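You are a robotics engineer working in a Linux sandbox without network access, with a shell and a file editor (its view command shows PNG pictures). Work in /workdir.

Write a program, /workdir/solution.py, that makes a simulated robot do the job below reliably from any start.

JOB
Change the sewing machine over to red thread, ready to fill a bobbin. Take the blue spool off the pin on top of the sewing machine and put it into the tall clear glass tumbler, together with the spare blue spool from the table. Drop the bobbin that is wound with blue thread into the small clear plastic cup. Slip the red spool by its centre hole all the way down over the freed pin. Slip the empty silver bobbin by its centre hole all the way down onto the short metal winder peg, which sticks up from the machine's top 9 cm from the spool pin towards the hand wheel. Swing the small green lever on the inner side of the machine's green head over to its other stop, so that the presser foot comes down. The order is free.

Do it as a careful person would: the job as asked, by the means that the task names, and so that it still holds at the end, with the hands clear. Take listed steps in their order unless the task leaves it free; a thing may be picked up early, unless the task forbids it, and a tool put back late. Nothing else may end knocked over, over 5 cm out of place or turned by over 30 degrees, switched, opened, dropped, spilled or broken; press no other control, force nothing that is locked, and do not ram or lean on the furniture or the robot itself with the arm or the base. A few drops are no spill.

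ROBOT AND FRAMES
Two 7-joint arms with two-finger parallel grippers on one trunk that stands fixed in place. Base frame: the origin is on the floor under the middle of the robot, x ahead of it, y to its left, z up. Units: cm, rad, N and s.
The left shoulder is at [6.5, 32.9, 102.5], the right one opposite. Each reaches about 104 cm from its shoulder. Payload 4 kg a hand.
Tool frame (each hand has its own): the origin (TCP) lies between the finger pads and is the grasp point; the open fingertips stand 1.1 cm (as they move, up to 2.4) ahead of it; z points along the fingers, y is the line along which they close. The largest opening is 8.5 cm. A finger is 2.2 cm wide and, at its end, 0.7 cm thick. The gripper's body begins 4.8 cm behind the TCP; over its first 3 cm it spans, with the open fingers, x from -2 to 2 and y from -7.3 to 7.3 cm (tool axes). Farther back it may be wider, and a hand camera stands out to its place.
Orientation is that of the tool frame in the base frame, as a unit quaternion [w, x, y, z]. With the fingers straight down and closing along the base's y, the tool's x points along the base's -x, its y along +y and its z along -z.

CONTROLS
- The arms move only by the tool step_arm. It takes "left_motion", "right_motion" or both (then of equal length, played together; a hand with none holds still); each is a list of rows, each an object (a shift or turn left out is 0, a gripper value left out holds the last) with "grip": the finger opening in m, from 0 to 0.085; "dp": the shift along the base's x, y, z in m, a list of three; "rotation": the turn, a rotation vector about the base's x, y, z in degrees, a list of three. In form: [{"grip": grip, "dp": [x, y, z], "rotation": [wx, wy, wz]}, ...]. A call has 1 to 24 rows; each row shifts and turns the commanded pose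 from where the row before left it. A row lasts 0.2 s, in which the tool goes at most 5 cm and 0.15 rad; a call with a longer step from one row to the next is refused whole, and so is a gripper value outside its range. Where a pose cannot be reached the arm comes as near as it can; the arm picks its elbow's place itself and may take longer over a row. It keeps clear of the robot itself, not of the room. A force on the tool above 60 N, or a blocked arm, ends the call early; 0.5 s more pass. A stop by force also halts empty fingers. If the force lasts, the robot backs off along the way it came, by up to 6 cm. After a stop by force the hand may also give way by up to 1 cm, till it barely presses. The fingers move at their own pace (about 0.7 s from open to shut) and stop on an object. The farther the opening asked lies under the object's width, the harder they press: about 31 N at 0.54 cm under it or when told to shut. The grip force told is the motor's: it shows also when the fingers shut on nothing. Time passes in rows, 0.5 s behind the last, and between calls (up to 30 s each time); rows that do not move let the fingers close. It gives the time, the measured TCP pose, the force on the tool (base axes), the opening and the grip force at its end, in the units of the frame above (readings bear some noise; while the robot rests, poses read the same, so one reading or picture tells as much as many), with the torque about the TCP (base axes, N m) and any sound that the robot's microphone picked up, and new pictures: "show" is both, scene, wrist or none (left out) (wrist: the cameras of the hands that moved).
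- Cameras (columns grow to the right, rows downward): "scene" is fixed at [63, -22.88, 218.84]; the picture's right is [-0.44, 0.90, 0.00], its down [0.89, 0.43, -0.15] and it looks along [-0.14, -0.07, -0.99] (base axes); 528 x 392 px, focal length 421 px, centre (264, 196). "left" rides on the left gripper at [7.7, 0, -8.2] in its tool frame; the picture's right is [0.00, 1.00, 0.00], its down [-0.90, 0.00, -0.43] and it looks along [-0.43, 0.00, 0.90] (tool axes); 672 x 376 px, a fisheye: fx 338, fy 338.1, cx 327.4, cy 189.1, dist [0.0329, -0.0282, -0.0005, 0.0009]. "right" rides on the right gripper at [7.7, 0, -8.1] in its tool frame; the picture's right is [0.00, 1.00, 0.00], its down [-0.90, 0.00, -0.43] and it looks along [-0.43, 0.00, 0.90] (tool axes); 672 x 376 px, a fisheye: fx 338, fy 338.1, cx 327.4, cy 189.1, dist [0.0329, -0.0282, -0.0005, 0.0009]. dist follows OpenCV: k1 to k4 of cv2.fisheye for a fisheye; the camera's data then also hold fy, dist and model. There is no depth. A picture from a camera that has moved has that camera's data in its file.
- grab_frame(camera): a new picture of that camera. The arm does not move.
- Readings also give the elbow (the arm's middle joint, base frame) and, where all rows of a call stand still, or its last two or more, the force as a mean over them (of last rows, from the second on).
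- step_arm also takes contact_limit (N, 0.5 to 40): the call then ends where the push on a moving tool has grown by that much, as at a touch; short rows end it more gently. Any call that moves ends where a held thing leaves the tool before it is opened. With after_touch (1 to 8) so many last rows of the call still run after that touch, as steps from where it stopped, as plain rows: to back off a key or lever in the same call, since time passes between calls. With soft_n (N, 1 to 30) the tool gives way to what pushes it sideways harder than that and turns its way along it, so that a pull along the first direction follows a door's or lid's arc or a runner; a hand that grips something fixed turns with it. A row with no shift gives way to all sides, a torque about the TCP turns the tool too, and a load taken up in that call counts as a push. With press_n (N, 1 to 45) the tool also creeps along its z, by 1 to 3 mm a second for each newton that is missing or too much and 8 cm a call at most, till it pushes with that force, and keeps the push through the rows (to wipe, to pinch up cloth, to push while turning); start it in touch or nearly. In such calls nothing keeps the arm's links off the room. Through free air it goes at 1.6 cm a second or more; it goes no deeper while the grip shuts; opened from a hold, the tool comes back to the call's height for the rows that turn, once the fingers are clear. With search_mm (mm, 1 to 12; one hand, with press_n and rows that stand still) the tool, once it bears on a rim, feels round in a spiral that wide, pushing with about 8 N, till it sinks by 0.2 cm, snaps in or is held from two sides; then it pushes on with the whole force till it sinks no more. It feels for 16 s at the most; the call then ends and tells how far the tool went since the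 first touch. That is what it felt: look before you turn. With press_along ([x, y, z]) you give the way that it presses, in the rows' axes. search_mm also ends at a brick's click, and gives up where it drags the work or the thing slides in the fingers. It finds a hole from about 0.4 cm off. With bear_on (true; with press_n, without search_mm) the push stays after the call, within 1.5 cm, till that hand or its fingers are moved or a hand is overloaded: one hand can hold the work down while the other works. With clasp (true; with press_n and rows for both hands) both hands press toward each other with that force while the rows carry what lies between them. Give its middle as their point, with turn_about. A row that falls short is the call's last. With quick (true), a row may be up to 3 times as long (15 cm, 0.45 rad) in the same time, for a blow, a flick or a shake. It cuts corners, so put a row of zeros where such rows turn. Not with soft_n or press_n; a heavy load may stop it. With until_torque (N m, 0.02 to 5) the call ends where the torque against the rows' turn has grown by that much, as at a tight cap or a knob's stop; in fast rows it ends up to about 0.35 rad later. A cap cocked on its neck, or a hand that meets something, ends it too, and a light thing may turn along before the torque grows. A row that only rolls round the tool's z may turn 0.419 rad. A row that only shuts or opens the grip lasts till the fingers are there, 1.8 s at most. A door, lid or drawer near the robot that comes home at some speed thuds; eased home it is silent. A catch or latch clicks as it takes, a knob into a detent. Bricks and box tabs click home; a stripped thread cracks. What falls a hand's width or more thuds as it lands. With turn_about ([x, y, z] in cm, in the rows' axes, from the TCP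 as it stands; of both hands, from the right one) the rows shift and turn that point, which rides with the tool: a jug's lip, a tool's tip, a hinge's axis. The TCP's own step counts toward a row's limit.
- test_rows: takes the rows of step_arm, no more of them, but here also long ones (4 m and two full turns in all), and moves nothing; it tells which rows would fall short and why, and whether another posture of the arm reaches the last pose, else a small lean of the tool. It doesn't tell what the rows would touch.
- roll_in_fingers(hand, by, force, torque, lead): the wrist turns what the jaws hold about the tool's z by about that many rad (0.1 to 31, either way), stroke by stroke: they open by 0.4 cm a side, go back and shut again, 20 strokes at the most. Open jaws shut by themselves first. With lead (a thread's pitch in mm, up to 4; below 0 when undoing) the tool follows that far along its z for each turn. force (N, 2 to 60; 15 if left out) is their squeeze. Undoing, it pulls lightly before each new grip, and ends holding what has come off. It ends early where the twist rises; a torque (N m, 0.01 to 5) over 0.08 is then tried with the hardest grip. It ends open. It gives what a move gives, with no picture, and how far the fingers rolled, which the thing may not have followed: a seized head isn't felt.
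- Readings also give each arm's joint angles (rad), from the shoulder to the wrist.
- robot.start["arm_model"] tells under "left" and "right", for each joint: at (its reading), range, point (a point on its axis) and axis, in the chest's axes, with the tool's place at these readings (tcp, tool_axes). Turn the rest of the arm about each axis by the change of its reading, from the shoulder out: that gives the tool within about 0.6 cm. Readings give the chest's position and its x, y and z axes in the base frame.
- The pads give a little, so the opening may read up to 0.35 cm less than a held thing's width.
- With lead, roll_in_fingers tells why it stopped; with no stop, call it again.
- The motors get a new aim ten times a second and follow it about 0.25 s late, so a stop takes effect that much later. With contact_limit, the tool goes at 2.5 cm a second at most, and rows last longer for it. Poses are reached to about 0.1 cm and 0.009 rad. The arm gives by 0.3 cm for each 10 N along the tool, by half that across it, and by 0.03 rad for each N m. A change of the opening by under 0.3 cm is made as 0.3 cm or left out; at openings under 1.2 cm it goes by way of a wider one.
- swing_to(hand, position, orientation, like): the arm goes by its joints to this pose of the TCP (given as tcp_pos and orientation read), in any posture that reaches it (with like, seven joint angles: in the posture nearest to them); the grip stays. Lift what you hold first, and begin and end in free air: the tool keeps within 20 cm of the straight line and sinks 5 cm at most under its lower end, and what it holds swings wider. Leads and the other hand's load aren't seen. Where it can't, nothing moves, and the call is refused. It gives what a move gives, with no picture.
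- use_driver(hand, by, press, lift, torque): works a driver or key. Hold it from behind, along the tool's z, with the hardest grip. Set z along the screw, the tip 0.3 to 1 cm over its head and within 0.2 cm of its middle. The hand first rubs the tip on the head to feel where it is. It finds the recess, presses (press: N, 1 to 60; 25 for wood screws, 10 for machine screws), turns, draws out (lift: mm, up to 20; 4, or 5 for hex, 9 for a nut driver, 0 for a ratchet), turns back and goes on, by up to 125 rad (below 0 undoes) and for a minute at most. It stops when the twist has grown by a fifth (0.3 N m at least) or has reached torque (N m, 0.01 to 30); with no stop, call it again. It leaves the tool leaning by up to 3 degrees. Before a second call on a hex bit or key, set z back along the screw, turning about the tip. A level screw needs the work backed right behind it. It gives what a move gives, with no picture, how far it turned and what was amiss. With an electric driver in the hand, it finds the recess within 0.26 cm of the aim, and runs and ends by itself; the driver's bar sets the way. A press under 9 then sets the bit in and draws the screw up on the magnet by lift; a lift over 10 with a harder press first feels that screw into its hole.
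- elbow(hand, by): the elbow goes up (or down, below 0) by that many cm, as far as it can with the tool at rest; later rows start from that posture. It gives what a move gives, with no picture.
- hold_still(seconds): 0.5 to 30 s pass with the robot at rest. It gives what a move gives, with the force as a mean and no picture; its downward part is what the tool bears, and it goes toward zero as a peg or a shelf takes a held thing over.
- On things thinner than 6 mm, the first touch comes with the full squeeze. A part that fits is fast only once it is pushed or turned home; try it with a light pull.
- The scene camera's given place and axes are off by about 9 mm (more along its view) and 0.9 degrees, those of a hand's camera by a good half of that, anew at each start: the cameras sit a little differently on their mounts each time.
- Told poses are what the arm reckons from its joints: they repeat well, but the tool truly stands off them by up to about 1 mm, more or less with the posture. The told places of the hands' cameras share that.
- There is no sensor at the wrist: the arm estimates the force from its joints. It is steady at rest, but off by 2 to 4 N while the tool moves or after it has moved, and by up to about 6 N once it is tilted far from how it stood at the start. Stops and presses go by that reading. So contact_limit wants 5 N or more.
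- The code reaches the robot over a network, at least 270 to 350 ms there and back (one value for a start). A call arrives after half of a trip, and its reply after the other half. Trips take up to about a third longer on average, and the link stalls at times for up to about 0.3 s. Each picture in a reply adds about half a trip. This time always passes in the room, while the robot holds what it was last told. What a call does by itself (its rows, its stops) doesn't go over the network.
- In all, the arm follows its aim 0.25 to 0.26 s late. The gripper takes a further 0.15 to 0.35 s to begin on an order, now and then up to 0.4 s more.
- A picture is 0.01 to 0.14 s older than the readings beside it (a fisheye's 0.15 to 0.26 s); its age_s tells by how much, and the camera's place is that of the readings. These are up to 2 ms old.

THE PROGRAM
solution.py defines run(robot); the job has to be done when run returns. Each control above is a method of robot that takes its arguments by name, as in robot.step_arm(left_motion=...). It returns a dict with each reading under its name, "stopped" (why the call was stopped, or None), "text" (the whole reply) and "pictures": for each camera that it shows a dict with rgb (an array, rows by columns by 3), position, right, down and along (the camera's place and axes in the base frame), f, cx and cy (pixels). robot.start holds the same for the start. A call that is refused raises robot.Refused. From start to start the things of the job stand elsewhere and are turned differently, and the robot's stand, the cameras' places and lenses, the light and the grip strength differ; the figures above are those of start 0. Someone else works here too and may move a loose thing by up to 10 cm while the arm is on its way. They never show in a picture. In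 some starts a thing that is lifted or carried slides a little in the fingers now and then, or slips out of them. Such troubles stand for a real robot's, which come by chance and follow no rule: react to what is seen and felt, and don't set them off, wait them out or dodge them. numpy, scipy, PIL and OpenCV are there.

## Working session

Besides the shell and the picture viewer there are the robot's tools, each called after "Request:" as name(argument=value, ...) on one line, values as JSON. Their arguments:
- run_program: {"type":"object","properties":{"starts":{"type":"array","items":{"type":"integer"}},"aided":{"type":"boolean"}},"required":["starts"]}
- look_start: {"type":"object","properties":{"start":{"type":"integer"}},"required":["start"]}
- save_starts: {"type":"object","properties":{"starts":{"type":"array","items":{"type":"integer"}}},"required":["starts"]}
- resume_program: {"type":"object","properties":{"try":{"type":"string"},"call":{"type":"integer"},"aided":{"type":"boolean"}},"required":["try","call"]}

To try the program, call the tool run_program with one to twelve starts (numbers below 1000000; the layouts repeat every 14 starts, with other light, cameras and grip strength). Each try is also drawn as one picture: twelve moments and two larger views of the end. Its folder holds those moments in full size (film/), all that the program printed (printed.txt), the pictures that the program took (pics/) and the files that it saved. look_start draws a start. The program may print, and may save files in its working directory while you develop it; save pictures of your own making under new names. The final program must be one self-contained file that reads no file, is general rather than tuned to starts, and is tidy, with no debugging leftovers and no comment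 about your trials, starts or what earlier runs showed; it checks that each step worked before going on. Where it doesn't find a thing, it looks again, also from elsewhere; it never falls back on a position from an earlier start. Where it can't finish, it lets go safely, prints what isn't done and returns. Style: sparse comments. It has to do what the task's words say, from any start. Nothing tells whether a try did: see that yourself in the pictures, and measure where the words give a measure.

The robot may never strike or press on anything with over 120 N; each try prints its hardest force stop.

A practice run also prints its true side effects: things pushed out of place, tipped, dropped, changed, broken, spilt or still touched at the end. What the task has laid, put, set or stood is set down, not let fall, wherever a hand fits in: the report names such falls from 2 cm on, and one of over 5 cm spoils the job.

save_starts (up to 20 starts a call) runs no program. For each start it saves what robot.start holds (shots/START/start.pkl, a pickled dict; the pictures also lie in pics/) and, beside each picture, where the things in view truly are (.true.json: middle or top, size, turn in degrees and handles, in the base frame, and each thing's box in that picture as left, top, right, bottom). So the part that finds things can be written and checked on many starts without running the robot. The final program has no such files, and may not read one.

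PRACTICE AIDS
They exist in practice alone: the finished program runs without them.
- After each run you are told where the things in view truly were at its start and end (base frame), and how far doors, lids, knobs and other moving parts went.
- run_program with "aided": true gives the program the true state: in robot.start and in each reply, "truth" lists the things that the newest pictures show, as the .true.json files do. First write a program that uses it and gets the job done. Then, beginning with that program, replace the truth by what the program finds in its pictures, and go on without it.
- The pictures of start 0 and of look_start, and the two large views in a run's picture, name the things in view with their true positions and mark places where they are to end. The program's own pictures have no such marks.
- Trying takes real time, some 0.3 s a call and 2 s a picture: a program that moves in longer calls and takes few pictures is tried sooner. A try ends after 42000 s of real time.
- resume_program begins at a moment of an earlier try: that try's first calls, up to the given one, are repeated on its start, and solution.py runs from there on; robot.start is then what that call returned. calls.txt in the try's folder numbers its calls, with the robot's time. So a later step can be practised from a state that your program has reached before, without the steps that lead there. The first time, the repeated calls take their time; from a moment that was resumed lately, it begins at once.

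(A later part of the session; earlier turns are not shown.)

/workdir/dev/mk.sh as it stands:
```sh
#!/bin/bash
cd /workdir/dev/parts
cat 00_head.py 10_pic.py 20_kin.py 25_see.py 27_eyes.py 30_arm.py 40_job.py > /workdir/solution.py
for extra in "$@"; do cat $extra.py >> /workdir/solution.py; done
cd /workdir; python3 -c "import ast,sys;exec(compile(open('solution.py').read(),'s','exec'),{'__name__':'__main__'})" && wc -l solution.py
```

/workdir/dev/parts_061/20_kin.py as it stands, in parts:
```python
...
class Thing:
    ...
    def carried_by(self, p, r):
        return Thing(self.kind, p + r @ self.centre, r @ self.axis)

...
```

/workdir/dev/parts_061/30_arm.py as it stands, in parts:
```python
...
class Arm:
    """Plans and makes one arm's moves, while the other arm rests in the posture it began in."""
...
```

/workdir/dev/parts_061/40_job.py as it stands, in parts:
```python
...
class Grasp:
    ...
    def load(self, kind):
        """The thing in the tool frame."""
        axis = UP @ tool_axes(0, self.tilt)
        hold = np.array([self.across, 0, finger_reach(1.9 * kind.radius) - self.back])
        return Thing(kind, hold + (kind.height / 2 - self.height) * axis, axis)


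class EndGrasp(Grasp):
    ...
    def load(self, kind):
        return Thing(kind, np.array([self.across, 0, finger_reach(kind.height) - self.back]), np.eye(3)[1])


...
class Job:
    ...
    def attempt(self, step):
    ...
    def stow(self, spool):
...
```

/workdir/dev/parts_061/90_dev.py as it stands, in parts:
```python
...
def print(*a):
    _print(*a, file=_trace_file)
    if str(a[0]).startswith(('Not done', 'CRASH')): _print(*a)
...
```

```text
truly, at the start (base frame, cm): thread spool middle [57.0, -57.0, 111.5], turned 90.0 degrees; tumbler middle [67.5, -25.2, 84.6], turned 85.0 degrees; thread spool middle [82.1, -20.3, 82.5], turned -95.0 degrees; bobbin middle [91.1, -32.7, 80.6], turned 154.0 degrees; dosing cup middle [93.5, -24.2, 82.6], turned 66.0 degrees; thread spool middle [57.6, -34.5, 82.5], turned -27.0 degrees; spool pin top [57.0, -57.0, 109.1], turned 180.0 degrees; bobbin middle [60.5, -27.0, 80.6], turned 9.0 degrees; bobbin winder top [48.5, -55.0, 109.4], turned 180.0 degrees; presser foot lever middle [69.7, -49.1, 97.7], turned to 50.0 degrees (shut 0.0, open 50.0); sewing machine hand wheel middle [39.6, -55.0, 102.5], turned to -0.0 degrees (shut 0.0, open 360.0); sewing machine plug middle [35.0, -83.7, 100.0], turned -180.0 degrees; bobbin winder spindle middle [48.5, -55.0, 109.7], turned to 0.0 degrees (shut 0.0, open 360.0); sewing machine cord middle [38.2, -76.4, 84.1]; bobbin winder slider middle [51.8, -52.1, 109.8], slid to 0.0 (shut 0.0, open 2.0); sewing machine speed dial middle [47.5, -46.9, 99.0], turned to 55.0 degrees (shut 0.0, open 110.0)
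truly, at the end (base frame, cm): thread spool middle [68.5, -26.4, 83.7], turned 65.0 degrees; tumbler middle [67.5, -25.2, 84.6], turned 84.0 degrees; thread spool middle [66.5, -24.0, 83.7], turned -103.0 degrees; bobbin middle [93.8, -24.2, 81.0], turned 168.0 degrees; dosing cup middle [93.5, -24.2, 82.6], turned 66.0 degrees; thread spool middle [57.0, -57.1, 111.5], turned -21.0 degrees; spool pin top [57.0, -57.0, 109.1], turned 180.0 degrees; bobbin middle [48.5, -55.0, 110.2], turned -1.0 degrees; bobbin winder top [48.5, -55.0, 109.4], turned -166.0 degrees; presser foot lever middle [69.7, -49.2, 96.0], turned to -0.0 degrees (shut 0.0, open 50.0); sewing machine hand wheel middle [39.6, -55.0, 102.5], turned to 0.0 degrees (shut 0.0, open 360.0); sewing machine plug middle [35.0, -83.7, 100.0], turned -180.0 degrees; sewing machine cord middle [38.2, -76.4, 84.1]; bobbin winder slider middle [51.8, -52.1, 109.8], slid to 0.0 (shut 0.0, open 2.0); sewing machine speed dial middle [47.5, -46.9, 99.0], turned to 55.0 degrees (shut 0.0, open 110.0); sewing machine power switch middle [44.5, -46.9, 90.5], turned to -0.0 degrees (shut 0.0, open 50.0)
truly, parts that move: presser foot lever turns from 0 (shut) to 50 (open) degrees: 50 at the start, -0 to 50 on the way, -0 at the end; sewing machine hand wheel turns from 0 (shut) to 360 (open) degrees: -0 at the start, -0 to -0 on the way, 0 at the end; bobbin winder spindle turns from 0 (shut) to 360 (open) degrees: 0 at the start, -1.9 to 13.8 on the way, 13.7 at the end; bobbin winder slider slides from 0 (shut) to 20 (open) mm: 0 at the start, 0 to 0 on the way, 0 at the end; sewing machine speed dial turns from 0 (shut) to 110 (open) degrees: 55 at the start, 55 to 55 on the way, 55 at the end; sewing machine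 power switch turns from 0 (shut) to 50 (open) degrees: -0 at the start, -0 to -0 on the way, -0 at the end; needle drawer slides from 0 (shut) to 336 (open) mm: 0 at the start, 0 to 0 on the way, 0 at the end; sewing machine run button slides from 0 (shut) to 3 (open) mm: -0 at the start, -0 to -0 on the way, -0 at the end

start 2026: the program ran to its end; ended at 503 s after 294 calls; force stops 0; side effects: none; picture: runs/062_start2026/film.png
truly, at the start (base frame, cm): thread spool middle [80.6, -14.1, 111.5], turned 135.0 degrees; tumbler middle [68.7, 15.4, 84.6], turned 153.0 degrees; thread spool middle [76.5, 30.8, 82.5], turned -54.0 degrees; bobbin middle [88.4, 29.4, 80.6], turned -130.0 degrees; dosing cup middle [99.0, 26.2, 82.6], turned 51.0 degrees; thread spool middle [51.5, 3.0, 82.5], turned -108.0 degrees; spool pin top [80.6, -14.1, 109.1], turned -135.0 degrees; bobbin middle [63.6, 5.6, 80.6], turned -4.0 degrees; bobbin winder top [73.2, -18.7, 109.4], turned -135.0 degrees; presser foot lever middle [84.0, 0.4, 97.7], turned to 50.0 degrees (shut 0.0, open 50.0); sewing machine hand wheel middle [66.9, -25.1, 102.5], turned to -0.0 degrees (shut 0.0, open 360.0); sewing machine speed dial middle [66.7, -13.7, 99.0], turned to 55.0 degrees (shut 0.0, open 110.0); bobbin winder spindle middle [73.2, -18.7, 109.7], turned to 0.0 degrees (shut 0.0, open 360.0); sewing machine power switch middle [64.6, -15.8, 90.5], turned to -0.0 degrees (shut 0.0, open 50.0); bobbin winder slider middle [73.5, -14.4, 109.8], slid to 0.0 (shut 0.0, open 2.0); thimble middle [42.4, -7.1, 81.0], turned 135.0 degrees
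truly, at the end (base frame, cm): thread spool middle [75.0, 17.2, 83.7], turned -123.0 degrees; tumbler middle [73.9, 18.3, 84.6], turned 153.0 degrees; thread spool middle [72.9, 19.4, 83.7], turned -46.0 degrees; bobbin middle [98.8, 25.3, 81.0], turned 98.0 degrees; dosing cup middle [99.0, 26.2, 82.6], turned 51.0 degrees; thread spool middle [80.6, -14.1, 111.5], turned -24.0 degrees; spool pin top [80.6, -14.1, 109.1], turned -135.0 degrees; bobbin middle [73.2, -18.7, 110.0], turned -32.0 degrees; bobbin winder top [73.2, -18.7, 109.4], turned -130.0 degrees; presser foot lever middle [84.1, 0.4, 96.0], turned to -0.0 degrees (shut 0.0, open 50.0); sewing machine hand wheel middle [66.9, -25.1, 102.5], turned to -0.0 degrees (shut 0.0, open 360.0); sewing machine speed dial middle [66.7, -13.7, 99.0], turned to 55.0 degrees (shut 0.0, open 110.0); bobbin winder spindle middle [73.2, -18.7, 109.7], turned to 4.8 degrees (shut 0.0, open 360.0); sewing machine power switch middle [64.6, -15.8, 90.5], turned to -0.0 degrees (shut 0.0, open 50.0); bobbin winder slider middle [73.5, -14.4, 109.8], slid to 0.0 (shut 0.0, open 2.0); thimble middle [42.4, -7.1, 81.0], turned 135.0 degrees
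truly, parts that move: presser foot lever turns from 0 (shut) to 50 (open) degrees: 50 at the start, -0 to 50 on the way, -0 at the end; sewing machine hand wheel turns from 0 (shut) to 360 (open) degrees: -0 at the start, -0 to -0 on the way, -0 at the end; sewing machine speed dial turns from 0 (shut) to 110 (open) degrees: 55 at the start, 55 to 55 on the way, 55 at the end; bobbin winder spindle turns from 0 (shut) to 360 (open) degrees: 0 at the start, 0 to 4.8 on the way, 4.8 at the end; sewing machine power switch turns from 0 (shut) to 50 (open) degrees: -0 at the start, -0 to -0 on the way, -0 at the end; bobbin winder slider slides from 0 (shut) to 20 (open) mm: 0 at the start, 0 to 0 on the way, 0 at the end; needle drawer slides from 0 (shut) to 336 (open) mm: 0 at the start, 0 to 0 on the way, 0 at the end; sewing machine run button slides from 0 (shut) to 3 (open) mm: -0 at the start, -0 to -0 on the way, -0 at the end

start 2027: the program ran to its end; ended at 448 s after 260 calls; force stops 0; side effects: none; picture: runs/062_start2027/film.png
truly, at the start (base frame, cm): thread spool middle [73.5, -14.1, 111.5], turned 135.0 degrees; tumbler middle [71.7, 33.9, 84.6], turned -149.0 degrees; thread spool middle [73.6, 21.6, 82.5], turned -148.0 degrees; bobbin middle [81.5, 25.7, 80.6], turned -144.0 degrees; dosing cup middle [85.8, 33.9, 82.6], turned -71.0 degrees; thread spool middle [48.3, 8.8, 82.5], turned -40.0 degrees; spool pin top [73.5, -14.1, 109.1], turned -135.0 degrees; bobbin middle [58.8, 10.7, 80.6], turned 119.0 degrees; bobbin winder top [66.1, -18.7, 109.4], turned -135.0 degrees; presser foot lever middle [76.9, 0.4, 97.7], turned to 50.0 degrees (shut 0.0, open 50.0); sewing machine hand wheel middle [59.8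, -25.1, 102.5], turned to -0.0 degrees (shut 0.0, open 360.0); bobbin winder spindle middle [66.1, -18.7, 109.7], turned to 0.0 degrees (shut 0.0, open 360.0); bobbin winder slider middle [66.4, -14.4, 109.8], slid to 0.0 (shut 0.0, open 2.0); sewing machine speed dial middle [59.6, -13.7, 99.0], turned to 55.0 degrees (shut 0.0, open 110.0); sewing machine power switch middle [57.6, -15.8, 90.5], turned to -0.0 degrees (shut 0.0, open 50.0); sewing machine plug middle [76.9, -48.6, 100.0], turned -135.0 degrees
truly, at the end (base frame, cm): thread spool middle [73.0, 34.9, 83.7], turned -141.0 degrees; tumbler middle [71.7, 33.9, 84.6], turned -149.0 degrees; thread spool middle [70.7, 32.9, 83.7], turned -136.0 degrees; bobbin middle [86.1, 33.4, 81.0], turned -119.0 degrees; dosing cup middle [85.8, 33.9, 82.6], turned -71.0 degrees; thread spool middle [73.5, -14.1, 111.5], turned -130.0 degrees; spool pin top [73.5, -14.1, 109.1], turned -135.0 degrees; bobbin middle [66.1, -18.7, 110.0], turned 45.0 degrees; bobbin winder top [66.1, -18.7, 109.4], turned -133.0 degrees; presser foot lever middle [77.0, 0.4, 96.0], turned to -0.0 degrees (shut 0.0, open 50.0); sewing machine hand wheel middle [59.8, -25.1, 102.5], turned to -0.0 degrees (shut 0.0, open 360.0); bobbin winder spindle middle [66.1, -18.7, 109.7], turned to 1.5 degrees (shut 0.0, open 360.0); bobbin winder slider middle [66.4, -14.4, 109.8], slid to 0.0 (shut 0.0, open 2.0); sewing machine speed dial middle [59.6, -13.7, 99.0], turned to 55.0 degrees (shut 0.0, open 110.0); sewing machine power switch middle [57.6, -15.8, 90.5], turned to -0.0 degrees (shut 0.0, open 50.0); sewing machine plug middle [76.9, -48.6, 100.0], turned -135.0 degrees
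truly, parts that move: presser foot lever turns from 0 (shut) to 50 (open) degrees: 50 at the start, -0 to 50 on the way, -0 at the end; sewing machine hand wheel turns from 0 (shut) to 360 (open) degrees: -0 at the start, -0 to -0 on the way, -0 at the end; bobbin winder spindle turns from 0 (shut) to 360 (open) degrees: 0 at the start, 0 to 1.6 on the way, 1.5 at the end; bobbin winder slider slides from 0 (shut) to 20 (open) mm: 0 at the start, 0 to 0 on the way, 0 at the end; sewing machine speed dial turns from 0 (shut) to 110 (open) degrees: 55 at the start, 55 to 55 on the way, 55 at the end; sewing machine power switch turns from 0 (shut) to 50 (open) degrees: -0 at the start, -0 to -0 on the way, -0 at the end; sewing machine run button slides from 0 (shut) to 3 (open) mm: -0 at the start, -0 to -0 on the way, -0 at the end; bobbin cover slides from 0 (shut) to 36 (open) mm: 0 at the start, 0 to 0 on the way, 0 at the end

start 2028: the program ran to its end; ended at 398 s after 242 calls; force stops 0; side effects: none; picture: runs/062_start2028/film.png
truly, at the start (base frame, cm): thread spool middle [47.0, -57.0, 111.5], turned 90.0 degrees; tumbler middle [60.5, -25.3, 84.6], turned 138.0 degrees; thread spool middle [74.6, -29.0, 82.5], turned -88.0 degrees; bobbin middle [78.9, -32.8, 80.6], turned 112.0 degrees; dosing cup middle [86.8, -39.4, 82.6], turned 63.0 degrees; thread spool middle [40.7, -26.5, 82.5], turned -130.0 degrees; spool pin top [47.0, -57.0, 109.1], turned 180.0 degrees; bobbin middle [49.0, -33.7, 80.6], turned 115.0 degrees; bobbin winder top [38.5, -55.0, 109.4], turned 180.0 degrees; presser foot lever middle [59.7, -49.1, 97.7], turned to 50.0 degrees (shut 0.0, open 50.0); sewing machine hand wheel middle [29.6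, -55.0, 102.5], turned to -0.0 degrees (shut 0.0, open 360.0); sewing machine plug middle [25.0, -83.7, 100.0], turned -180.0 degrees; bobbin winder spindle middle [38.5, -55.0, 109.7], turned to 0.0 degrees (shut 0.0, open 360.0); bobbin winder slider middle [41.8, -52.1, 109.8], slid to 0.0 (shut 0.0, open 2.0); sewing machine speed dial middle [37.5, -46.9, 99.0], turned to 55.0 degrees (shut 0.0, open 110.0); sewing machine cord middle [28.2, -76.4, 84.1]
truly, at the end (base frame, cm): thread spool middle [61.4, -26.6, 83.7], turned 88.0 degrees; tumbler middle [60.5, -25.3, 84.6], turned 139.0 degrees; thread spool middle [59.7, -24.1, 83.7], turned -105.0 degrees; bobbin middle [86.5, -38.4, 81.3], turned -20.0 degrees; dosing cup middle [86.8, -39.5, 82.6], turned 63.0 degrees; thread spool middle [47.0, -57.0, 111.5], turned -126.0 degrees; spool pin top [47.0, -57.0, 109.1], turned -180.0 degrees; bobbin middle [38.5, -55.0, 110.0], turned 106.0 degrees; bobbin winder top [38.5, -55.0, 109.4], turned -176.0 degrees; presser foot lever middle [59.7, -49.2, 96.0], turned to -0.0 degrees (shut 0.0, open 50.0); sewing machine hand wheel middle [29.6, -55.0, 102.5], turned to 0.0 degrees (shut 0.0, open 360.0); sewing machine plug middle [25.0, -83.7, 100.0], turned -180.0 degrees; bobbin winder slider middle [41.8, -52.1, 109.8], slid to 0.0 (shut 0.0, open 2.0); sewing machine speed dial middle [37.5, -46.9, 99.0], turned to 55.0 degrees (shut 0.0, open 110.0); sewing machine cord middle [28.2, -76.4, 84.1]; sewing machine power switch middle [34.5, -46.9, 90.5], turned to -0.0 degrees (shut 0.0, open 50.0)
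truly, parts that move: presser foot lever turns from 0 (shut) to 50 (open) degrees: 50 at the start, -0 to 50 on the way, -0 at the end; sewing machine hand wheel turns from 0 (shut) to 360 (open) degrees: -0 at the start, -0 to -0 on the way, 0 at the end; bobbin winder spindle turns from 0 (shut) to 360 (open) degrees: 0 at the start, -0.2 to 5.5 on the way, 4.3 at the end; bobbin winder slider slides from 0 (shut) to 20 (open) mm: 0 at the start, 0 to 0 on the way, 0 at the end; sewing machine speed dial turns from 0 (shut) to 110 (open) degrees: 55 at the start, 55 to 55 on the way, 55 at the end; sewing machine power switch turns from 0 (shut) to 50 (open) degrees: -0 at the start, -0 to -0 on the way, -0 at the end; needle drawer slides from 0 (shut) to 336 (open) mm: 0 at the start, 0 to 0 on the way, 0 at the end; sewing machine run button slides from 0 (shut) to 3 (open) mm: -0 at the start, -0 to -0 on the way, -0 at the end

start 2029: the program ran to its end; ended at 487 s after 277 calls; force stops 0; side effects: none; picture: runs/062_start2029/film.png
truly, at the start (base frame, cm): thread spool middle [87.7, -21.2, 111.5], turned 135.0 degrees; tumbler middle [75.9, 14.1, 84.6], turned 149.0 degrees; thread spool middle [85.5, 18.6, 82.5], turned 148.0 degrees; bobbin middle [97.6, 19.4, 80.6], turned -147.0 degrees; dosing cup middle [89.9, 27.0, 82.6], turned -93.0 degrees; thread spool middle [61.8, -2.7, 82.5], turned 63.0 degrees; spool pin top [87.7, -21.2, 109.1], turned -135.0 degrees; bobbin middle [72.8, -1.0, 80.6], turned -108.0 degrees; bobbin winder top [80.3, -25.8, 109.4], turned -135.0 degrees; presser foot lever middle [91.1, -6.6, 97.7], turned to 50.0 degrees (shut 0.0, open 50.0); sewing machine hand wheel middle [73.9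, -32.1, 102.5], turned to -0.0 degrees (shut 0.0, open 360.0); sewing machine speed dial middle [73.8, -20.8, 99.0], turned to 55.0 degrees (shut 0.0, open 110.0); bobbin winder spindle middle [80.3, -25.8, 109.7], turned to 0.0 degrees (shut 0.0, open 360.0); sewing machine power switch middle [71.7, -22.9, 90.5], turned to -0.0 degrees (shut 0.0, open 50.0); bobbin winder slider middle [80.5, -21.4, 109.8], slid to 0.0 (shut 0.0, open 2.0); thimble middle [49.5, -14.1, 81.0], turned 135.0 degrees
truly, at the end (base frame, cm): thread spool middle [77.1, 15.2, 83.7], turned 153.0 degrees; tumbler middle [75.8, 14.2, 84.6], turned 150.0 degrees; thread spool middle [74.5, 13.5, 83.7], turned 157.0 degrees; bobbin middle [90.4, 26.9, 81.0], turned -33.0 degrees; dosing cup middle [89.9, 27.0, 82.6], turned -93.0 degrees; thread spool middle [87.7, -21.3, 111.5], turned 77.0 degrees; spool pin top [87.7, -21.2, 109.1], turned -135.0 degrees; bobbin middle [80.3, -25.8, 110.0], turned -150.0 degrees; bobbin winder top [80.3, -25.8, 109.4], turned -132.0 degrees; presser foot lever middle [91.2, -6.7, 96.0], turned to -0.0 degrees (shut 0.0, open 50.0); sewing machine hand wheel middle [73.9, -32.1, 102.5], turned to 0.0 degrees (shut 0.0, open 360.0); sewing machine speed dial middle [73.8, -20.8, 99.0], turned to 55.0 degrees (shut 0.0, open 110.0); bobbin winder spindle middle [80.3, -25.8, 109.7], turned to 2.6 degrees (shut 0.0, open 360.0); sewing machine power switch middle [71.7, -22.9, 90.5], turned to -0.0 degrees (shut 0.0, open 50.0); bobbin winder slider middle [80.5, -21.4, 109.8], slid to 0.0 (shut 0.0, open 2.0); thimble middle [49.5, -14.1, 81.0], turned 135.0 degrees
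truly, parts that move: presser foot lever turns from 0 (shut) to 50 (open) degrees: 50 at the start, -0 to 50 on the way, -0 at the end; sewing machine hand wheel turns from 0 (shut) to 360 (open) degrees: -0 at the start, -0 to -0 on the way, 0 at the end; sewing machine speed dial turns from 0 (shut) to 110 (open) degrees: 55 at the start, 55 to 55 on the way, 55 at the end; bobbin winder spindle turns from 0 (shut) to 360 (open) degrees: 0 at the start, -0.4 to 3.6 on the way, 2.6 at the end; sewing machine power switch turns from 0 (shut) to 50 (open) degrees: -0 at the start, -0 to -0 on the way, -0 at the end; bobbin winder slider slides from 0 (shut) to 20 (open) mm: 0 at the start, 0 to 0 on the way, 0 at the end; needle drawer slides from 0 (shut) to 336 (open) mm: 0 at the start, 0 to 0 on the way, 0 at the end; sewing machine run button slides from 0 (shut) to 3 (open) mm: -0 at the start, -0 to -0 on the way, -0 at the end
Trouble: the red spool left the fingers
```

```bash
cd /workdir; md5sum solution.py; cd runs; sed -n 1,140p 062_start2022/calls.txt | awk '{printf "%s:%s:%s ", $1,$2,substr($4,1,4)}'; echo; python3 - <<'E'
import cv2,glob,numpy as np
fs=[f for f in sorted(glob.glob('062_start2022/pics/*.png'),key=lambda f:int(f.split('/')[-1].split('_')[0])) if 'scene' not in f]
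print([ (i,f.split('/')[-1][:-4]) for i,f in enumerate(fs[:45])])
ims=[]
for f in fs[8:32]:
    im=cv2.resize(cv2.imread(f),(336,188),interpolation=cv2.INTER_AREA); cv2.putText(im,f.split('/')[-1][:5],(3,16),0,0.6,(0,255,255),2); ims.append(im)
cv2.imwrite('../dev/z.png',np.vstack([np.hstack(ims[i:i+4]) for i in range(0,24,4)]))
E
```

```text
fbeb8e2a0ec2040a4fe1349fe9e641e9  solution.py
1:0.2:grab 2:9.9:step 3:11.2:hold 4:11.5:grab 5:13.2:hold 6:13.5:grab 7:15.4:step 8:16.7:hold 9:17.0:grab 10:22.1:swin 11:23.4:hold 12:23.7:grab 13:26.9:step 14:28.2:hold 15:28.5:grab 16:30.9:step 17:32.2:hold 18:32.5:grab 19:36.1:step 20:37.4:hold 21:37.7:grab 22:40.0:step 23:41.3:hold 24:41.7:grab 25:44.0:step 26:45.4:hold 27:45.7:grab 28:49.9:step 29:51.2:hold 30:51.6:grab 31:58.9:swin 32:62.6:swin 33:64.5:step 34:65.8:hold 35:66.1:grab 36:68.6:step 37:69.9:hold 38:70.2:grab 39:73.2:step 40:74.6:step 41:75.9:hold 42:76.2:grab 43:79.1:step 44:81.9:step 45:83.2:hold 46:83.5:grab 47:85.5:step 48:86.8:hold 49:87.1:grab 50:88.7:step 51:89.9:step 52:91.2:hold 53:91.5:grab 54:93.5:step 55:94.9:hold 56:95.2:grab 57:98.3:step 58:99.7:hold 59:100.0:grab 60:102.2:step 61:103.6:step 62:105.0:step 63:106.4:step 64:107.8:step 65:109.2:step 66:110.7:step 67:112.1:step 68:113.3:step 69:115.0:step 70:117.5:step 71:118.8:hold 72:119.1:grab 73:123.7:step 74:125.0:step 75:126.2:hold 76:126.6:grab 77:129.0:step 78:130.3:hold 79:130.6:grab 80:133.5:step 81:135.2:step 82:136.5:hold 83:136.8:grab 84:139.1:step 85:143.7:step 86:145.0:hold 87:145.3:grab 88:147.7:step 89:148.9:hold 90:149.3:grab 91:152.8:step 92:154.2:hold 93:154.5:grab 94:157.0:step 95:158.4:step 96:159.8:step 97:161.2:step 98:162.7:step 99:164.1:step 100:166.5:step 101:167.9:step 102:169.3:step 103:170.7:step 104:172.2:step 105:173.6:step 106:176.0:step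 107:177.5:step 108:178.9:step 109:180.3:step 110:181.7:step 111:183.1:step 112:184.4:step 113:185.8:step 114:188.4:step 115:189.7:hold 116:190.0:grab 117:192.3:step 118:193.6:hold 119:193.9:grab 120:197.3:step 121:198.7:hold 122:199.0:grab 123:201.5:swin 124:205.9:swin 125:210.1:swin 126:211.9:swin 127:213.2:hold 128:213.5:grab 129:215.0:step 130:216.6:step 131:219.2:step 132:220.5:hold 133:220.8:grab 134:226.0:step 135:227.3:hold 136:227.6:grab 137:233.4:step 138:234.8:hold 139:235.1:grab 140:241.7:step 
[(0, '000_left'), (1, '000_right'), (2, '005_left'), (3, '007_left'), (4, '011_left'), (5, '015_left'), (6, '019_left'), (7, '022_left'), (8, '026_left'), (9, '030_left'), (10, '033_left'), (11, '037_left'), (12, '044_left'), (13, '048_left'), (14, '053_left'), (15, '058_left'), (16, '061_left'), (17, '066_left'), (18, '070_left'), (19, '074_left'), (20, '090_left'), (21, '095_left'), (22, '099_left'), (23, '103_left'), (24, '108_left'), (25, '112_left'), (26, '115_left'), (27, '142_left'), (28, '145_left'), (29, '149_left'), (30, '156_left'), (31, '161_left'), (32, '165_left'), (33, '168_left'), (34, '172_left'), (35, '175_left'), (36, '179_left'), (37, '182_left'), (38, '186_left'), (39, '193_left'), (40, '199_left'), (41, '202_left'), (42, '206_left'), (43, '209_left'), (44, '214_left')]
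```

View /workdir/dev/z.png

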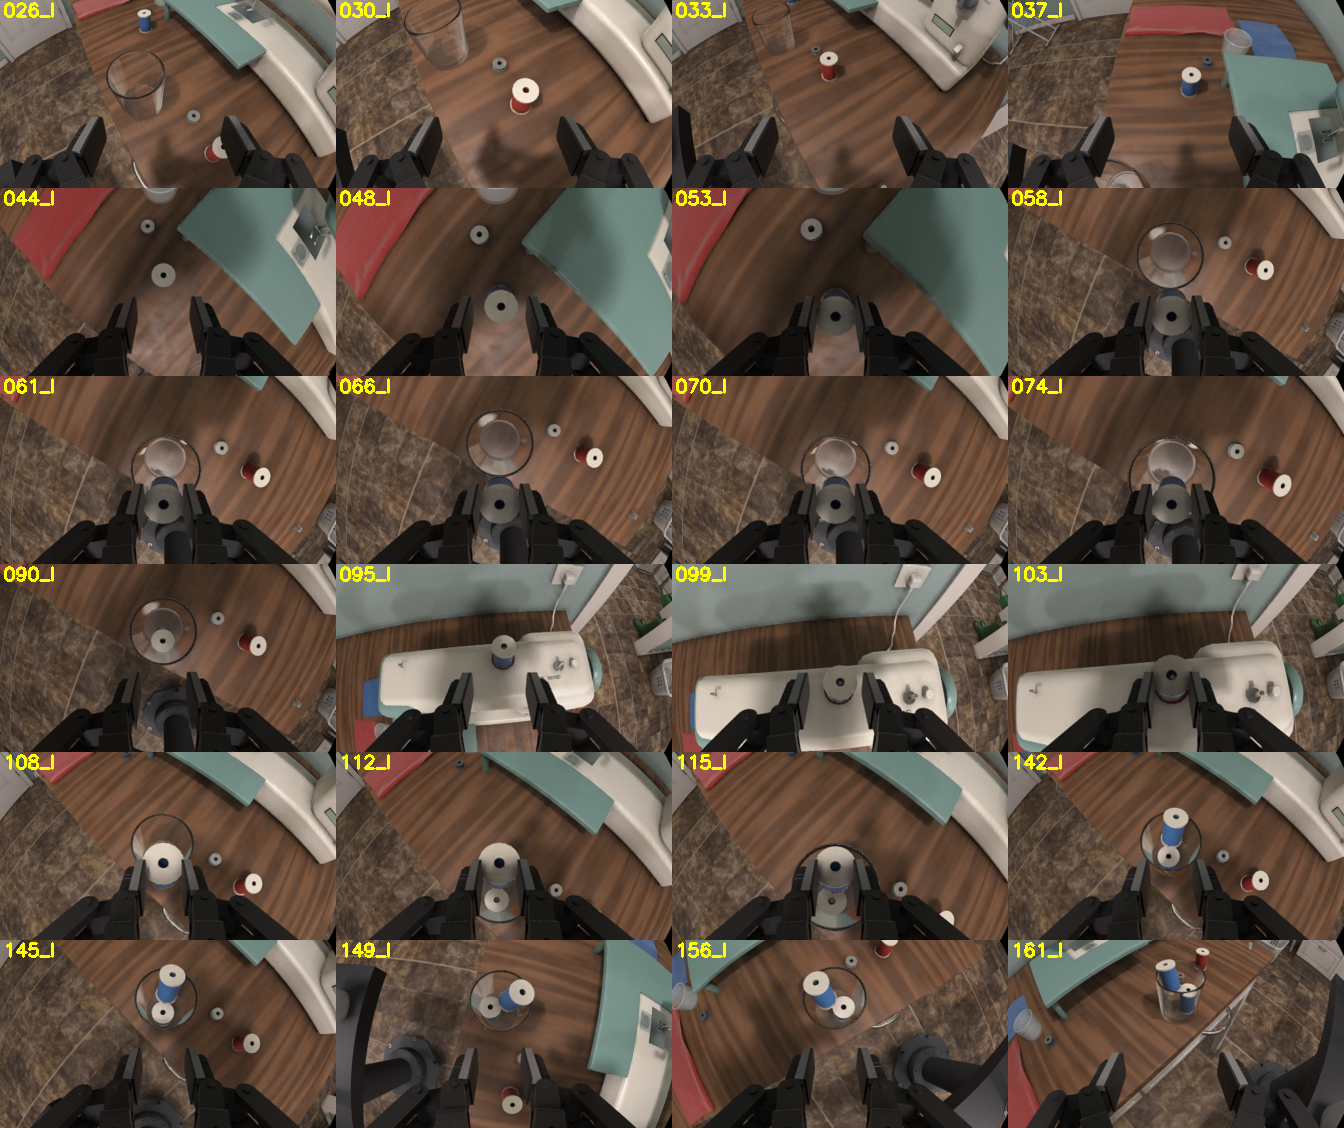

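```bash
cd /workdir/runs; python3 - <<'E'
import cv2,glob,numpy as np
ims=[]
for n in (103,108,112,115,142,149):
    im=cv2.imread(f'062_start2022/pics/{n}_left.png')[(120 if n<142 else 60 if n==142 else 20):,200:460][:256]
    im=(255*(im/255.)**0.7).astype(np.uint8)
    ims.append(cv2.resize(im,None,fx=2,fy=2,interpolation=cv2.INTER_CUBIC))
cv2.imwrite('../dev/z.png',np.vstack([np.hstack(ims[:3]),np.hstack(ims[3:])]))
E
cat ../dev/parts/t_res2.py; grep -h -B12 "pass_neighbour" 056_start10{39,40,41,42}/trace.txt | grep "creep\|pass_n\|count_sp" | cut -c1-150; echo; for f in 05[1-8]_*/trace.txt; do awk '/check_unmoved/{n=0} /creep True/{n++} /pass_neighbour/{printf "%d%s ", n, substr($2,1,1)}' $f; done
```

```text
RUN, ENTRY, LAYOUT, ARM = '051_start1031', 13, 9, 1
def _work(self):
    L = pickle.load(open(f'/workdir/runs/{RUN}/log.pkl', 'rb'))['log']; e = L[ENTRY]
    st = pickle.load(open(f'/workdir/shots/{LAYOUT}/start.pkl', 'rb'))
    W, eyes = self.world, self.eyes
    arm = self.arm = self.arms[ARM]
    last, self.link.last = self.link.last, st
    arm.rest, arm.rest_pose = arm.q, arm.pose
    self.link.last = last
    W.origin, W.yaw, eyes.mounts = e['origin'], e['yaw'], e['mounts']; eyes.calibrated.add(arm)
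    Eyes_cal = eyes.calibrate
    def cal():
        Eyes_cal(); eyes.mounts[ARM] = e['mounts'][ARM]; keep, eyes.tracks = eyes.tracks, []; Eyes_cal(); eyes.tracks = keep
    eyes.calibrate = cal
    T = {t[0]: t for t in e['things'] if t[1][2] < 100}
    for t in (self.tumbler, self.cup, self.wound, self.empty, self.spare, self.red):
        if t.kind.name in T: W.place(t, Thing(t.kind, *T[t.kind.name][1:])); eyes.loose.append(t)
    a = _steps(self)
    self.attempt(lambda: self.use(None))
    return [] if a else [str(a)]
def _steps(self):
    return any(self.attempt(lambda: self.stow(self.spare)) for _ in range(3))
Job.work = _work
_old_grip = Arm.grip
def _grip(self, o):
    _old_grip(self, o); print('    grip', o, self.opening, self.reading('wrist_force'))
Arm.grip = _grip
_run = run
def run(robot):
    if 'arm_model' not in robot.start: robot.start['arm_model'] = pickle.load(open(f'/workdir/shots/{LAYOUT}/start.pkl', 'rb'))['arm_model']
    _run(robot)
    count_spools (1, array([-1.05,  1.09, -0.  ])) cpu0.0
    creep False left [ 0.01 -0.02  0.02] lag [ 0.   -0.02  0.02] F [ 0.7  1.4 -0.8] cpu0.0
    creep False left [0.   0.03 0.02] lag [0.   0.03 0.02] F [ 0.   0.3 -1.9] cpu0.0
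    pass_neighbour True cpu0.0
    count_spools (1, array([-1.2,  0.8, -0. ])) cpu0.1
    creep False left [ 0.01 -0.02  0.03] lag [ 0.01 -0.02  0.03] F [ 1.4 -0.9 -2.2] cpu0.0
    creep False left [-0.01  0.   -0.  ] lag [-0.01  0.   -0.  ] F [-0.5 -0.5 -0.6] cpu0.0
    pass_neighbour True cpu0.0
    count_spools (1, array([-0.21, -1.51, -0.  ])) cpu0.1
    creep False left [ 0.03 -0.02 -0.02] lag [ 0.03 -0.02 -0.02] F [0.1 0.1 0.7] cpu0.0
    creep False left [ 0.07 -0.    0.01] lag [ 0.07 -0.    0.01] F [ 0.7 -2.2  0.3] cpu0.0
    pass_neighbour True cpu0.0
    count_spools (0, array([-1.41, -0.81, -0.  ])) cpu0.0
    creep False left [0.01 0.03 0.01] lag [0.01 0.03 0.01] F [-0.5  0.1  1.1] cpu0.0
    creep False left [-0.06 -0.05  0.  ] lag [-0.06 -0.05 -0.  ] F [-0.8 -0.8  1.3] cpu0.0
    pass_neighbour True cpu0.0

0T 0T 0T 0T 0T 0T 0T 0T 3F 0T 0T 0T 0T 0T 0T 0T 0T 0T 0T 0T 1F 0T 0T 0T 0T 0T 
```

View /workdir/dev/z.png

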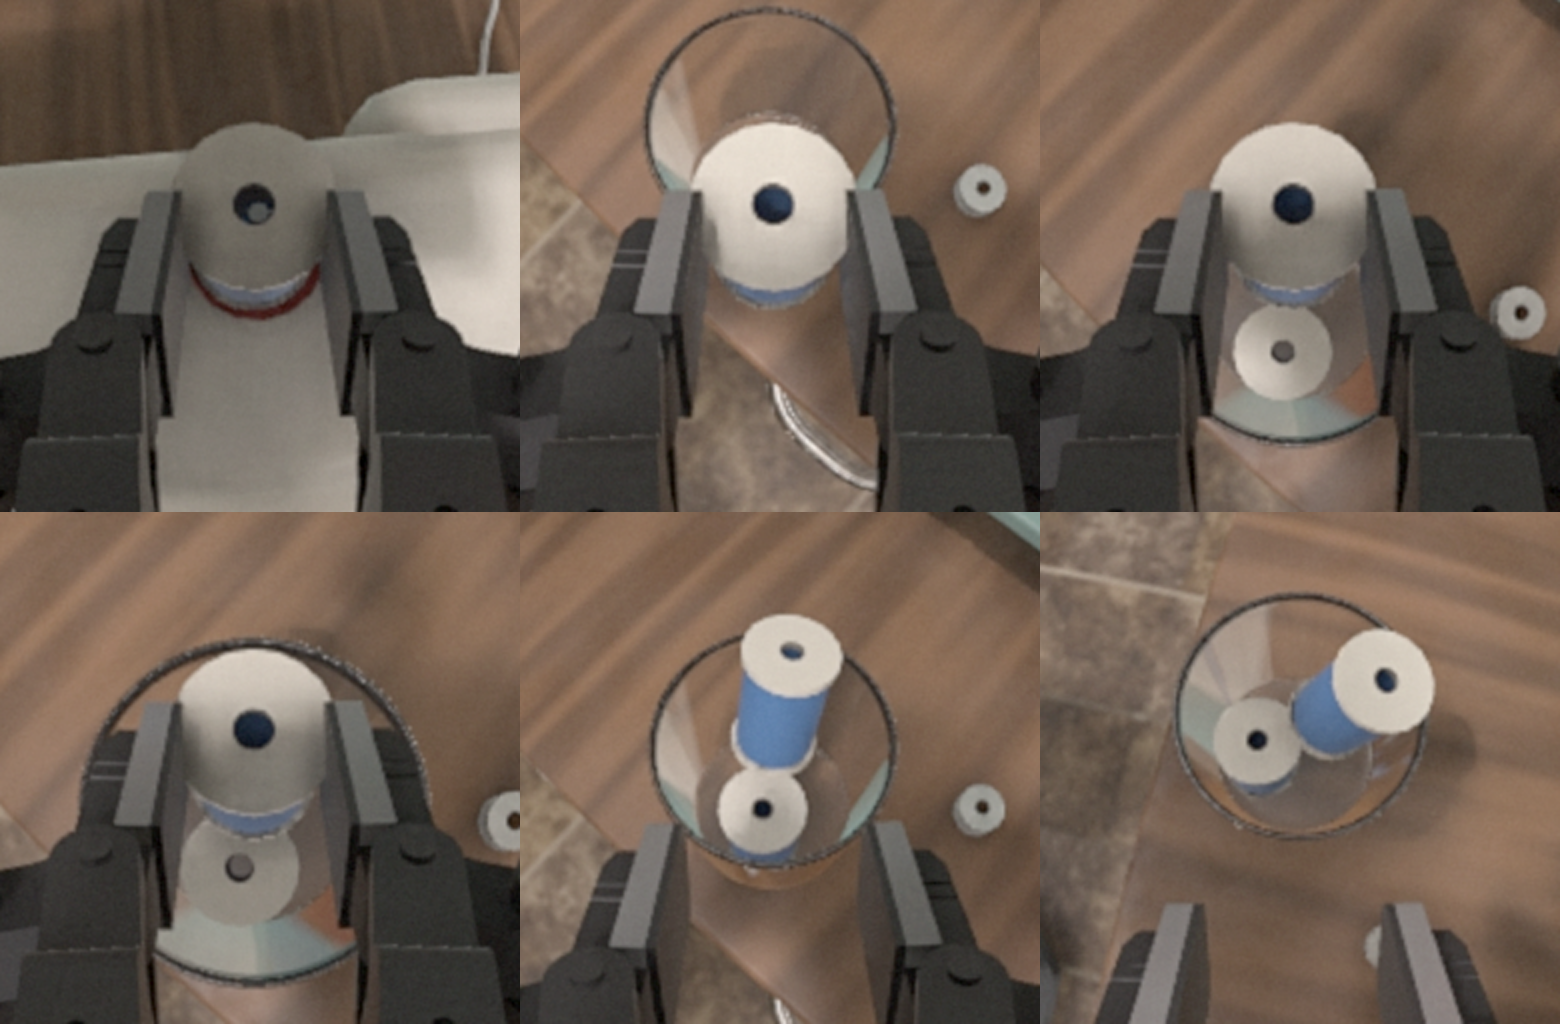

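```bash
cd /workdir/runs; for f in $(grep -l "pass_neighbour False" 0[345]*/trace.txt); do echo == $f; grep -B12 -A4 "pass_neighbour False" $f | cut -c1-170; done; cat > ../solution.py <<'E'
import numpy as np
def run(robot):
    r = robot.grab_frame(camera='left')
    s = robot.start
    print({k: s[k] for k in s if k.startswith('left_') and 'joint' not in k and 'elbow' not in k})
    for t in r.get('truth') or []:
        if t['name'] in ('tumbler', 'thread spool'): print({k: v for k, v in t.items() if k not in ('box', 'handles')})
E
```

```text
== 051_start1032/trace.txt
    reach right az 47 q [ 0.54  1.1   0.8   0.52 -1.3   1.56  1.42] cpu0.2
    load[25] [-0.44 -0.05  3.55] pitch 35.0 change [ 0.   -0.03  0.  ] -0.0 op 2.68
  [25] t193 stow.lower_spool.approach r cpu0.4: tumbler cup red_spool blue_bobbin yaw 0.4
    count_spools (1, array([-0.69,  1.29, -0.  ])) cpu0.1
    load[26] [-0.43 -0.06  3.57] pitch 35.0 change [ 0.02 -0.    0.01] 0.0 op 2.68
  [26] t197 stow.lower_spool.approach r cpu0.6: tumbler cup blue_bobbin yaw 0.4
    feel False left [-0.01  0.06 -0.06] cpu0.0
    load[27] [-0.42  0.    3.57] pitch 35.0 change [0.01 0.06 0.  ] 0.0 op 2.68
  [27] t202 stow.lower_spool.check_unmoved r cpu0.6: tumbler cup blue_bobbin yaw 0.4
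    creep True left [ 0.   -0.    0.62] lag [ 0.   -0.    0.34] F [1.7 0.4 5.9] cpu0.0
    creep True left [-0.02 -0.01  0.69] lag [-0.02 -0.01  0.41] F [2.5 0.9 7. ] cpu0.0
    creep True left [-0.01  0.03  0.68] lag [-0.02  0.03  0.4 ] F [2.5 0.9 6.3] cpu0.0
    pass_neighbour False cpu0.0
    let_go (array([68.88, 13.47, 86.19]), 3.28) cpu0.0
  [28] t233 <module>.run.stow r cpu0.3: tumbler cup red_spool blue_bobbin yaw 0.4
    count_spools (2, array([-0.69,  1.29, -0.  ])) cpu0.1
mount_spool t 232.7
== 056_start1046/trace.txt
    load[25] [-0.45 -0.02  3.55] pitch 35.0 change [ 0.05 -0.02  0.04] 0.0 op 2.77
    reach right az 50 q [-2.71 -1.13 -2.52  0.41 -1.17  1.58  1.41] cpu0.2
    load[26] [-0.43  0.01  3.57] pitch 35.0 change [0.02 0.03 0.01] 0.0 op 2.72
  [26] t196 stow.lower_spool.approach r cpu0.4: tumbler cup red_spool blue_bobbin yaw 44.4
    count_spools (1, array([-0.67,  1.33, -0.  ])) cpu0.1
    load[27] [-0.41 -0.02  3.58] pitch 35.0 change [ 0.02 -0.03  0.01] 0.0 op 2.72
  [27] t200 stow.lower_spool.approach r cpu0.5: tumbler cup blue_bobbin yaw 44.4
    feel False left [-0.04 -0.01 -0.05] cpu0.0
    load[28] [-0.39  0.04  3.59] pitch 35.0 change [0.02 0.06 0.01] 0.0 op 2.72
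  [28] t205 stow.lower_spool.check_unmoved r cpu0.5: tumbler cup blue_bobbin yaw 44.4
    creep False left [-0.01  0.01  0.01] lag [-0.01  0.    0.01] F [-2.3 -0.4  1.6] cpu0.0
    creep True left [ 0.08 -0.02  0.76] lag [0.07 0.07 0.43] F [-1.6  0.6  5.2] cpu0.0
    pass_neighbour False cpu0.0
    let_go (array([68.91, 13.72, 85.27]), 3.08) cpu0.0
  [29] t225 <module>.run.stow r cpu0.3: tumbler cup red_spool blue_bobbin yaw 44.4
    count_spools (2, array([-0.67,  1.33, -0.  ])) cpu0.1
mount_spool t 224.8
```

Request:
resume_program(try="062_start2022", call=99, aided=true)

```text
start 2022: the program ran to its end; ended at 165 s after 1 calls; force stops 0; side effects: spool in use is still touched; picture: runs/063_start2022/film.png
truly, at the start (base frame, cm): thread spool middle [87.0, 27.0, 111.5], turned 180.0 degrees; tumbler middle [53.0, 40.7, 84.6], turned 85.0 degrees; thread spool middle [62.7, 58.5, 82.5], turned 3.0 degrees; bobbin middle [66.8, 65.1, 80.6], turned 83.0 degrees; dosing cup middle [73.1, 67.9, 82.6], turned -119.0 degrees; thread spool middle [58.6, 26.8, 82.5], turned -163.0 degrees; spool pin top [87.0, 27.0, 109.1], turned -90.0 degrees; bobbin middle [59.1, 33.7, 80.6], turned -144.0 degrees; bobbin winder top [85.0, 18.5, 109.4], turned -90.0 degrees; presser foot lever middle [79.1, 39.7, 97.7], turned to 50.0 degrees (shut 0.0, open 50.0); sewing machine speed dial middle [76.9, 17.5, 99.0], turned to 55.0 degrees (shut 0.0, open 110.0)
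truly, at the end (base frame, cm): thread spool middle [54.1, 41.6, 88.6], turned -137.0 degrees; tumbler middle [53.0, 40.7, 84.6], turned 85.0 degrees; thread spool middle [51.8, 40.1, 83.7], turned -9.0 degrees; bobbin middle [66.8, 65.1, 80.6], turned 83.0 degrees; dosing cup middle [73.1, 67.9, 82.6], turned -119.0 degrees; thread spool middle [58.6, 26.8, 82.5], turned -163.0 degrees; spool pin top [87.0, 27.0, 109.1], turned -90.0 degrees; bobbin middle [59.1, 33.7, 80.6], turned -144.0 degrees; bobbin winder top [85.0, 18.5, 109.4], turned -90.0 degrees; presser foot lever middle [79.1, 39.7, 97.7], turned to 50.0 degrees (shut 0.0, open 50.0); bobbin cover middle [78.3, 45.5, 87.6], slid to 0.0 (shut 0.0, open 3.6); sewing machine run button middle [78.1, 46.0, 98.5], slid to -0.0 (shut 0.0, open 0.3); needle drawer middle [65.1, 30.3, 69.2], slid to 0.0 (shut 0.0, open 33.6); sewing machine needle bar middle [82.0, 45.5, 92.7], slid to -0.0 (shut 0.0, open 1.4); presser foot middle [83.4, 45.5, 90.2], slid to 1.2 (shut 0.0, open 1.2); sewing machine middle [80.8, 36.0, 96.7], turned -90.0 degrees
truly, parts that move: presser foot lever turns from 0 (shut) to 50 (open) degrees: 50 at the start, 50 to 50 on the way, 50 at the end; sewing machine speed dial turns from 0 (shut) to 110 (open) degrees: 55 at the start, 55 to 55 on the way, 55 at the end; bobbin winder slider slides from 0 (shut) to 20 (open) mm: 0 at the start, 0 to 0 on the way, 0 at the end; bobbin winder spindle turns from 0 (shut) to 360 (open) degrees: 0 at the start, 0 to 0 on the way, 0 at the end; sewing machine hand wheel turns from 0 (shut) to 360 (open) degrees: -0 at the start, -0 to -0 on the way, 0 at the end; sewing machine power switch turns from 0 (shut) to 50 (open) degrees: -0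 at the start, -0 to -0 on the way, -0 at the end; sewing machine run button slides from 0 (shut) to 3 (open) mm: -0 at the start, -0 to -0 on the way, -0 at the end; needle drawer slides from 0 (shut) to 336 (open) mm: 0 at the start, 0 to 0 on the way, 0 at the end
{'left_tcp_pos': [52.7, 40.49, 91.81], 'left_orientation': [-0.132, 0.869, 0.336, 0.338], 'left_wrist_force': [-0.7, -0.3, 7.3], 'left_torque': [-0.02, -0.12, 0.03], 'left_opening': 2.69, 'left_gripper_force': 35.9}
{'name': 'thread spool', 'centre': [54.1, 41.6, 88.6], 'size': [3.1, 2.7, 5.0], 'yaw': -137.0, 'tilt': 4, 'foot_top_z': [86.0, 91.2]}
{'name': 'tumbler', 'centre': [53.0, 40.7, 84.6], 'size': [8.0, 7.8, 9.2], 'yaw': 85.0, 'tilt': 0, 'foot_top_z': [80.0, 89.2]}
{'name': 'thread spool', 'centre': [51.8, 40.1, 83.7], 'size': [3.1, 2.7, 5.0], 'yaw': -9.0, 'tilt': 1, 'foot_top_z': [81.2, 86.2]}
{'name': 'thread spool', 'centre': [58.6, 26.8, 82.5], 'size': [3.1, 2.7, 5.0], 'yaw': -163.0, 'tilt': 0, 'foot_top_z': [80.0, 85.0]}
```

```bash
cd /workdir/dev; cat > parts/t_stow.py <<'E'


def _work(self):
    self.attempt(self.survey)
    for s in (self.spare, self.used):
        any(self.attempt(lambda: self.stow(s)) for _ in range(2))
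    return []
Job.work = _work
_creep2 = Arm.creep
def _creep3(self, *a, **k):
    r = _creep2(self, *a, **k)
    if self.load:
        T = self.link.robot.grab_frame(camera=self.side).get('truth') or []
        held = self.load.carried_by(*self.pose)
        print('      believed', held.centre, 'tumbler', JOB[0].tumbler.centre, 'taken', JOB[0].taken, [(t['name'][:7], t['centre'], t['tilt']) for t in T if t['name'] in ('tumbler', 'thread spool') and np.linalg.norm((t['centre'] - held.centre)[:2]) < 5])
    return r
Arm.creep = _creep3
E
./mk.sh 90_dev t_stow
```

```text
2126 solution.py
```

Request:
run_program(starts=[2022], aided=true)

```text
start 2022: the program ran to its end; ended at 179 s after 112 calls; force stops 0; side effects: none; picture: runs/064_start2022/film.png
truly, at the start (base frame, cm): thread spool middle [87.0, 27.0, 111.5], turned 180.0 degrees; tumbler middle [53.0, 40.7, 84.6], turned 85.0 degrees; thread spool middle [62.7, 58.5, 82.5], turned 3.0 degrees; bobbin middle [66.8, 65.1, 80.6], turned 83.0 degrees; dosing cup middle [73.1, 67.9, 82.6], turned -119.0 degrees; thread spool middle [58.6, 26.8, 82.5], turned -163.0 degrees; spool pin top [87.0, 27.0, 109.1], turned -90.0 degrees; bobbin middle [59.1, 33.7, 80.6], turned -144.0 degrees; bobbin winder top [85.0, 18.5, 109.4], turned -90.0 degrees; presser foot lever middle [79.1, 39.7, 97.7], turned to 50.0 degrees (shut 0.0, open 50.0); sewing machine speed dial middle [76.9, 17.5, 99.0], turned to 55.0 degrees (shut 0.0, open 110.0)
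truly, at the end (base frame, cm): thread spool middle [53.4, 36.2, 83.7], turned -141.0 degrees; tumbler middle [52.3, 35.4, 84.6], turned 86.0 degrees; thread spool middle [51.0, 34.7, 83.7], turned -14.0 degrees; bobbin middle [66.8, 65.1, 80.6], turned 83.0 degrees; dosing cup middle [73.1, 67.9, 82.6], turned -119.0 degrees; thread spool middle [58.6, 26.8, 82.5], turned -163.0 degrees; spool pin top [87.0, 27.0, 109.1], turned -90.0 degrees; bobbin middle [59.1, 33.7, 80.6], turned -144.0 degrees; bobbin winder top [85.0, 18.5, 109.4], turned -90.0 degrees; presser foot lever middle [79.1, 39.7, 97.7], turned to 50.0 degrees (shut 0.0, open 50.0); thimble middle [55.0, 5.0, 81.0], turned 180.0 degrees; sewing machine speed dial middle [76.9, 17.5, 99.0], turned to 55.0 degrees (shut 0.0, open 110.0); needle drawer middle [65.1, 30.3, 69.2], slid to 0.0 (shut 0.0, open 33.6); sewing machine run button middle [78.1, 46.0, 98.5], slid to -0.0 (shut 0.0, open 0.3); sewing machine power switch middle [76.9, 14.5, 90.5], turned to -0.0 degrees (shut 0.0, open 50.0); bobbin cover middle [78.3, 45.5, 87.6], slid to 0.0 (shut 0.0, open 3.6)
truly, parts that move: presser foot lever turns from 0 (shut) to 50 (open) degrees: 50 at the start, 50 to 50 on the way, 50 at the end; sewing machine speed dial turns from 0 (shut) to 110 (open) degrees: 55 at the start, 55 to 55 on the way, 55 at the end; bobbin winder slider slides from 0 (shut) to 20 (open) mm: 0 at the start, 0 to 0 on the way, 0 at the end; bobbin winder spindle turns from 0 (shut) to 360 (open) degrees: 0 at the start, 0 to 0 on the way, -0 at the end; sewing machine hand wheel turns from 0 (shut) to 360 (open) degrees: -0 at the start, -0 to -0 on the way, 0 at the end; sewing machine power switch turns from 0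 (shut) to 50 (open) degrees: -0 at the start, -0 to -0 on the way, -0 at the end; sewing machine run button slides from 0 (shut) to 3 (open) mm: -0 at the start, -0 to -0 on the way, -0 at the end; needle drawer slides from 0 (shut) to 336 (open) mm: 0 at the start, 0 to 0 on the way, 0 at the end
```

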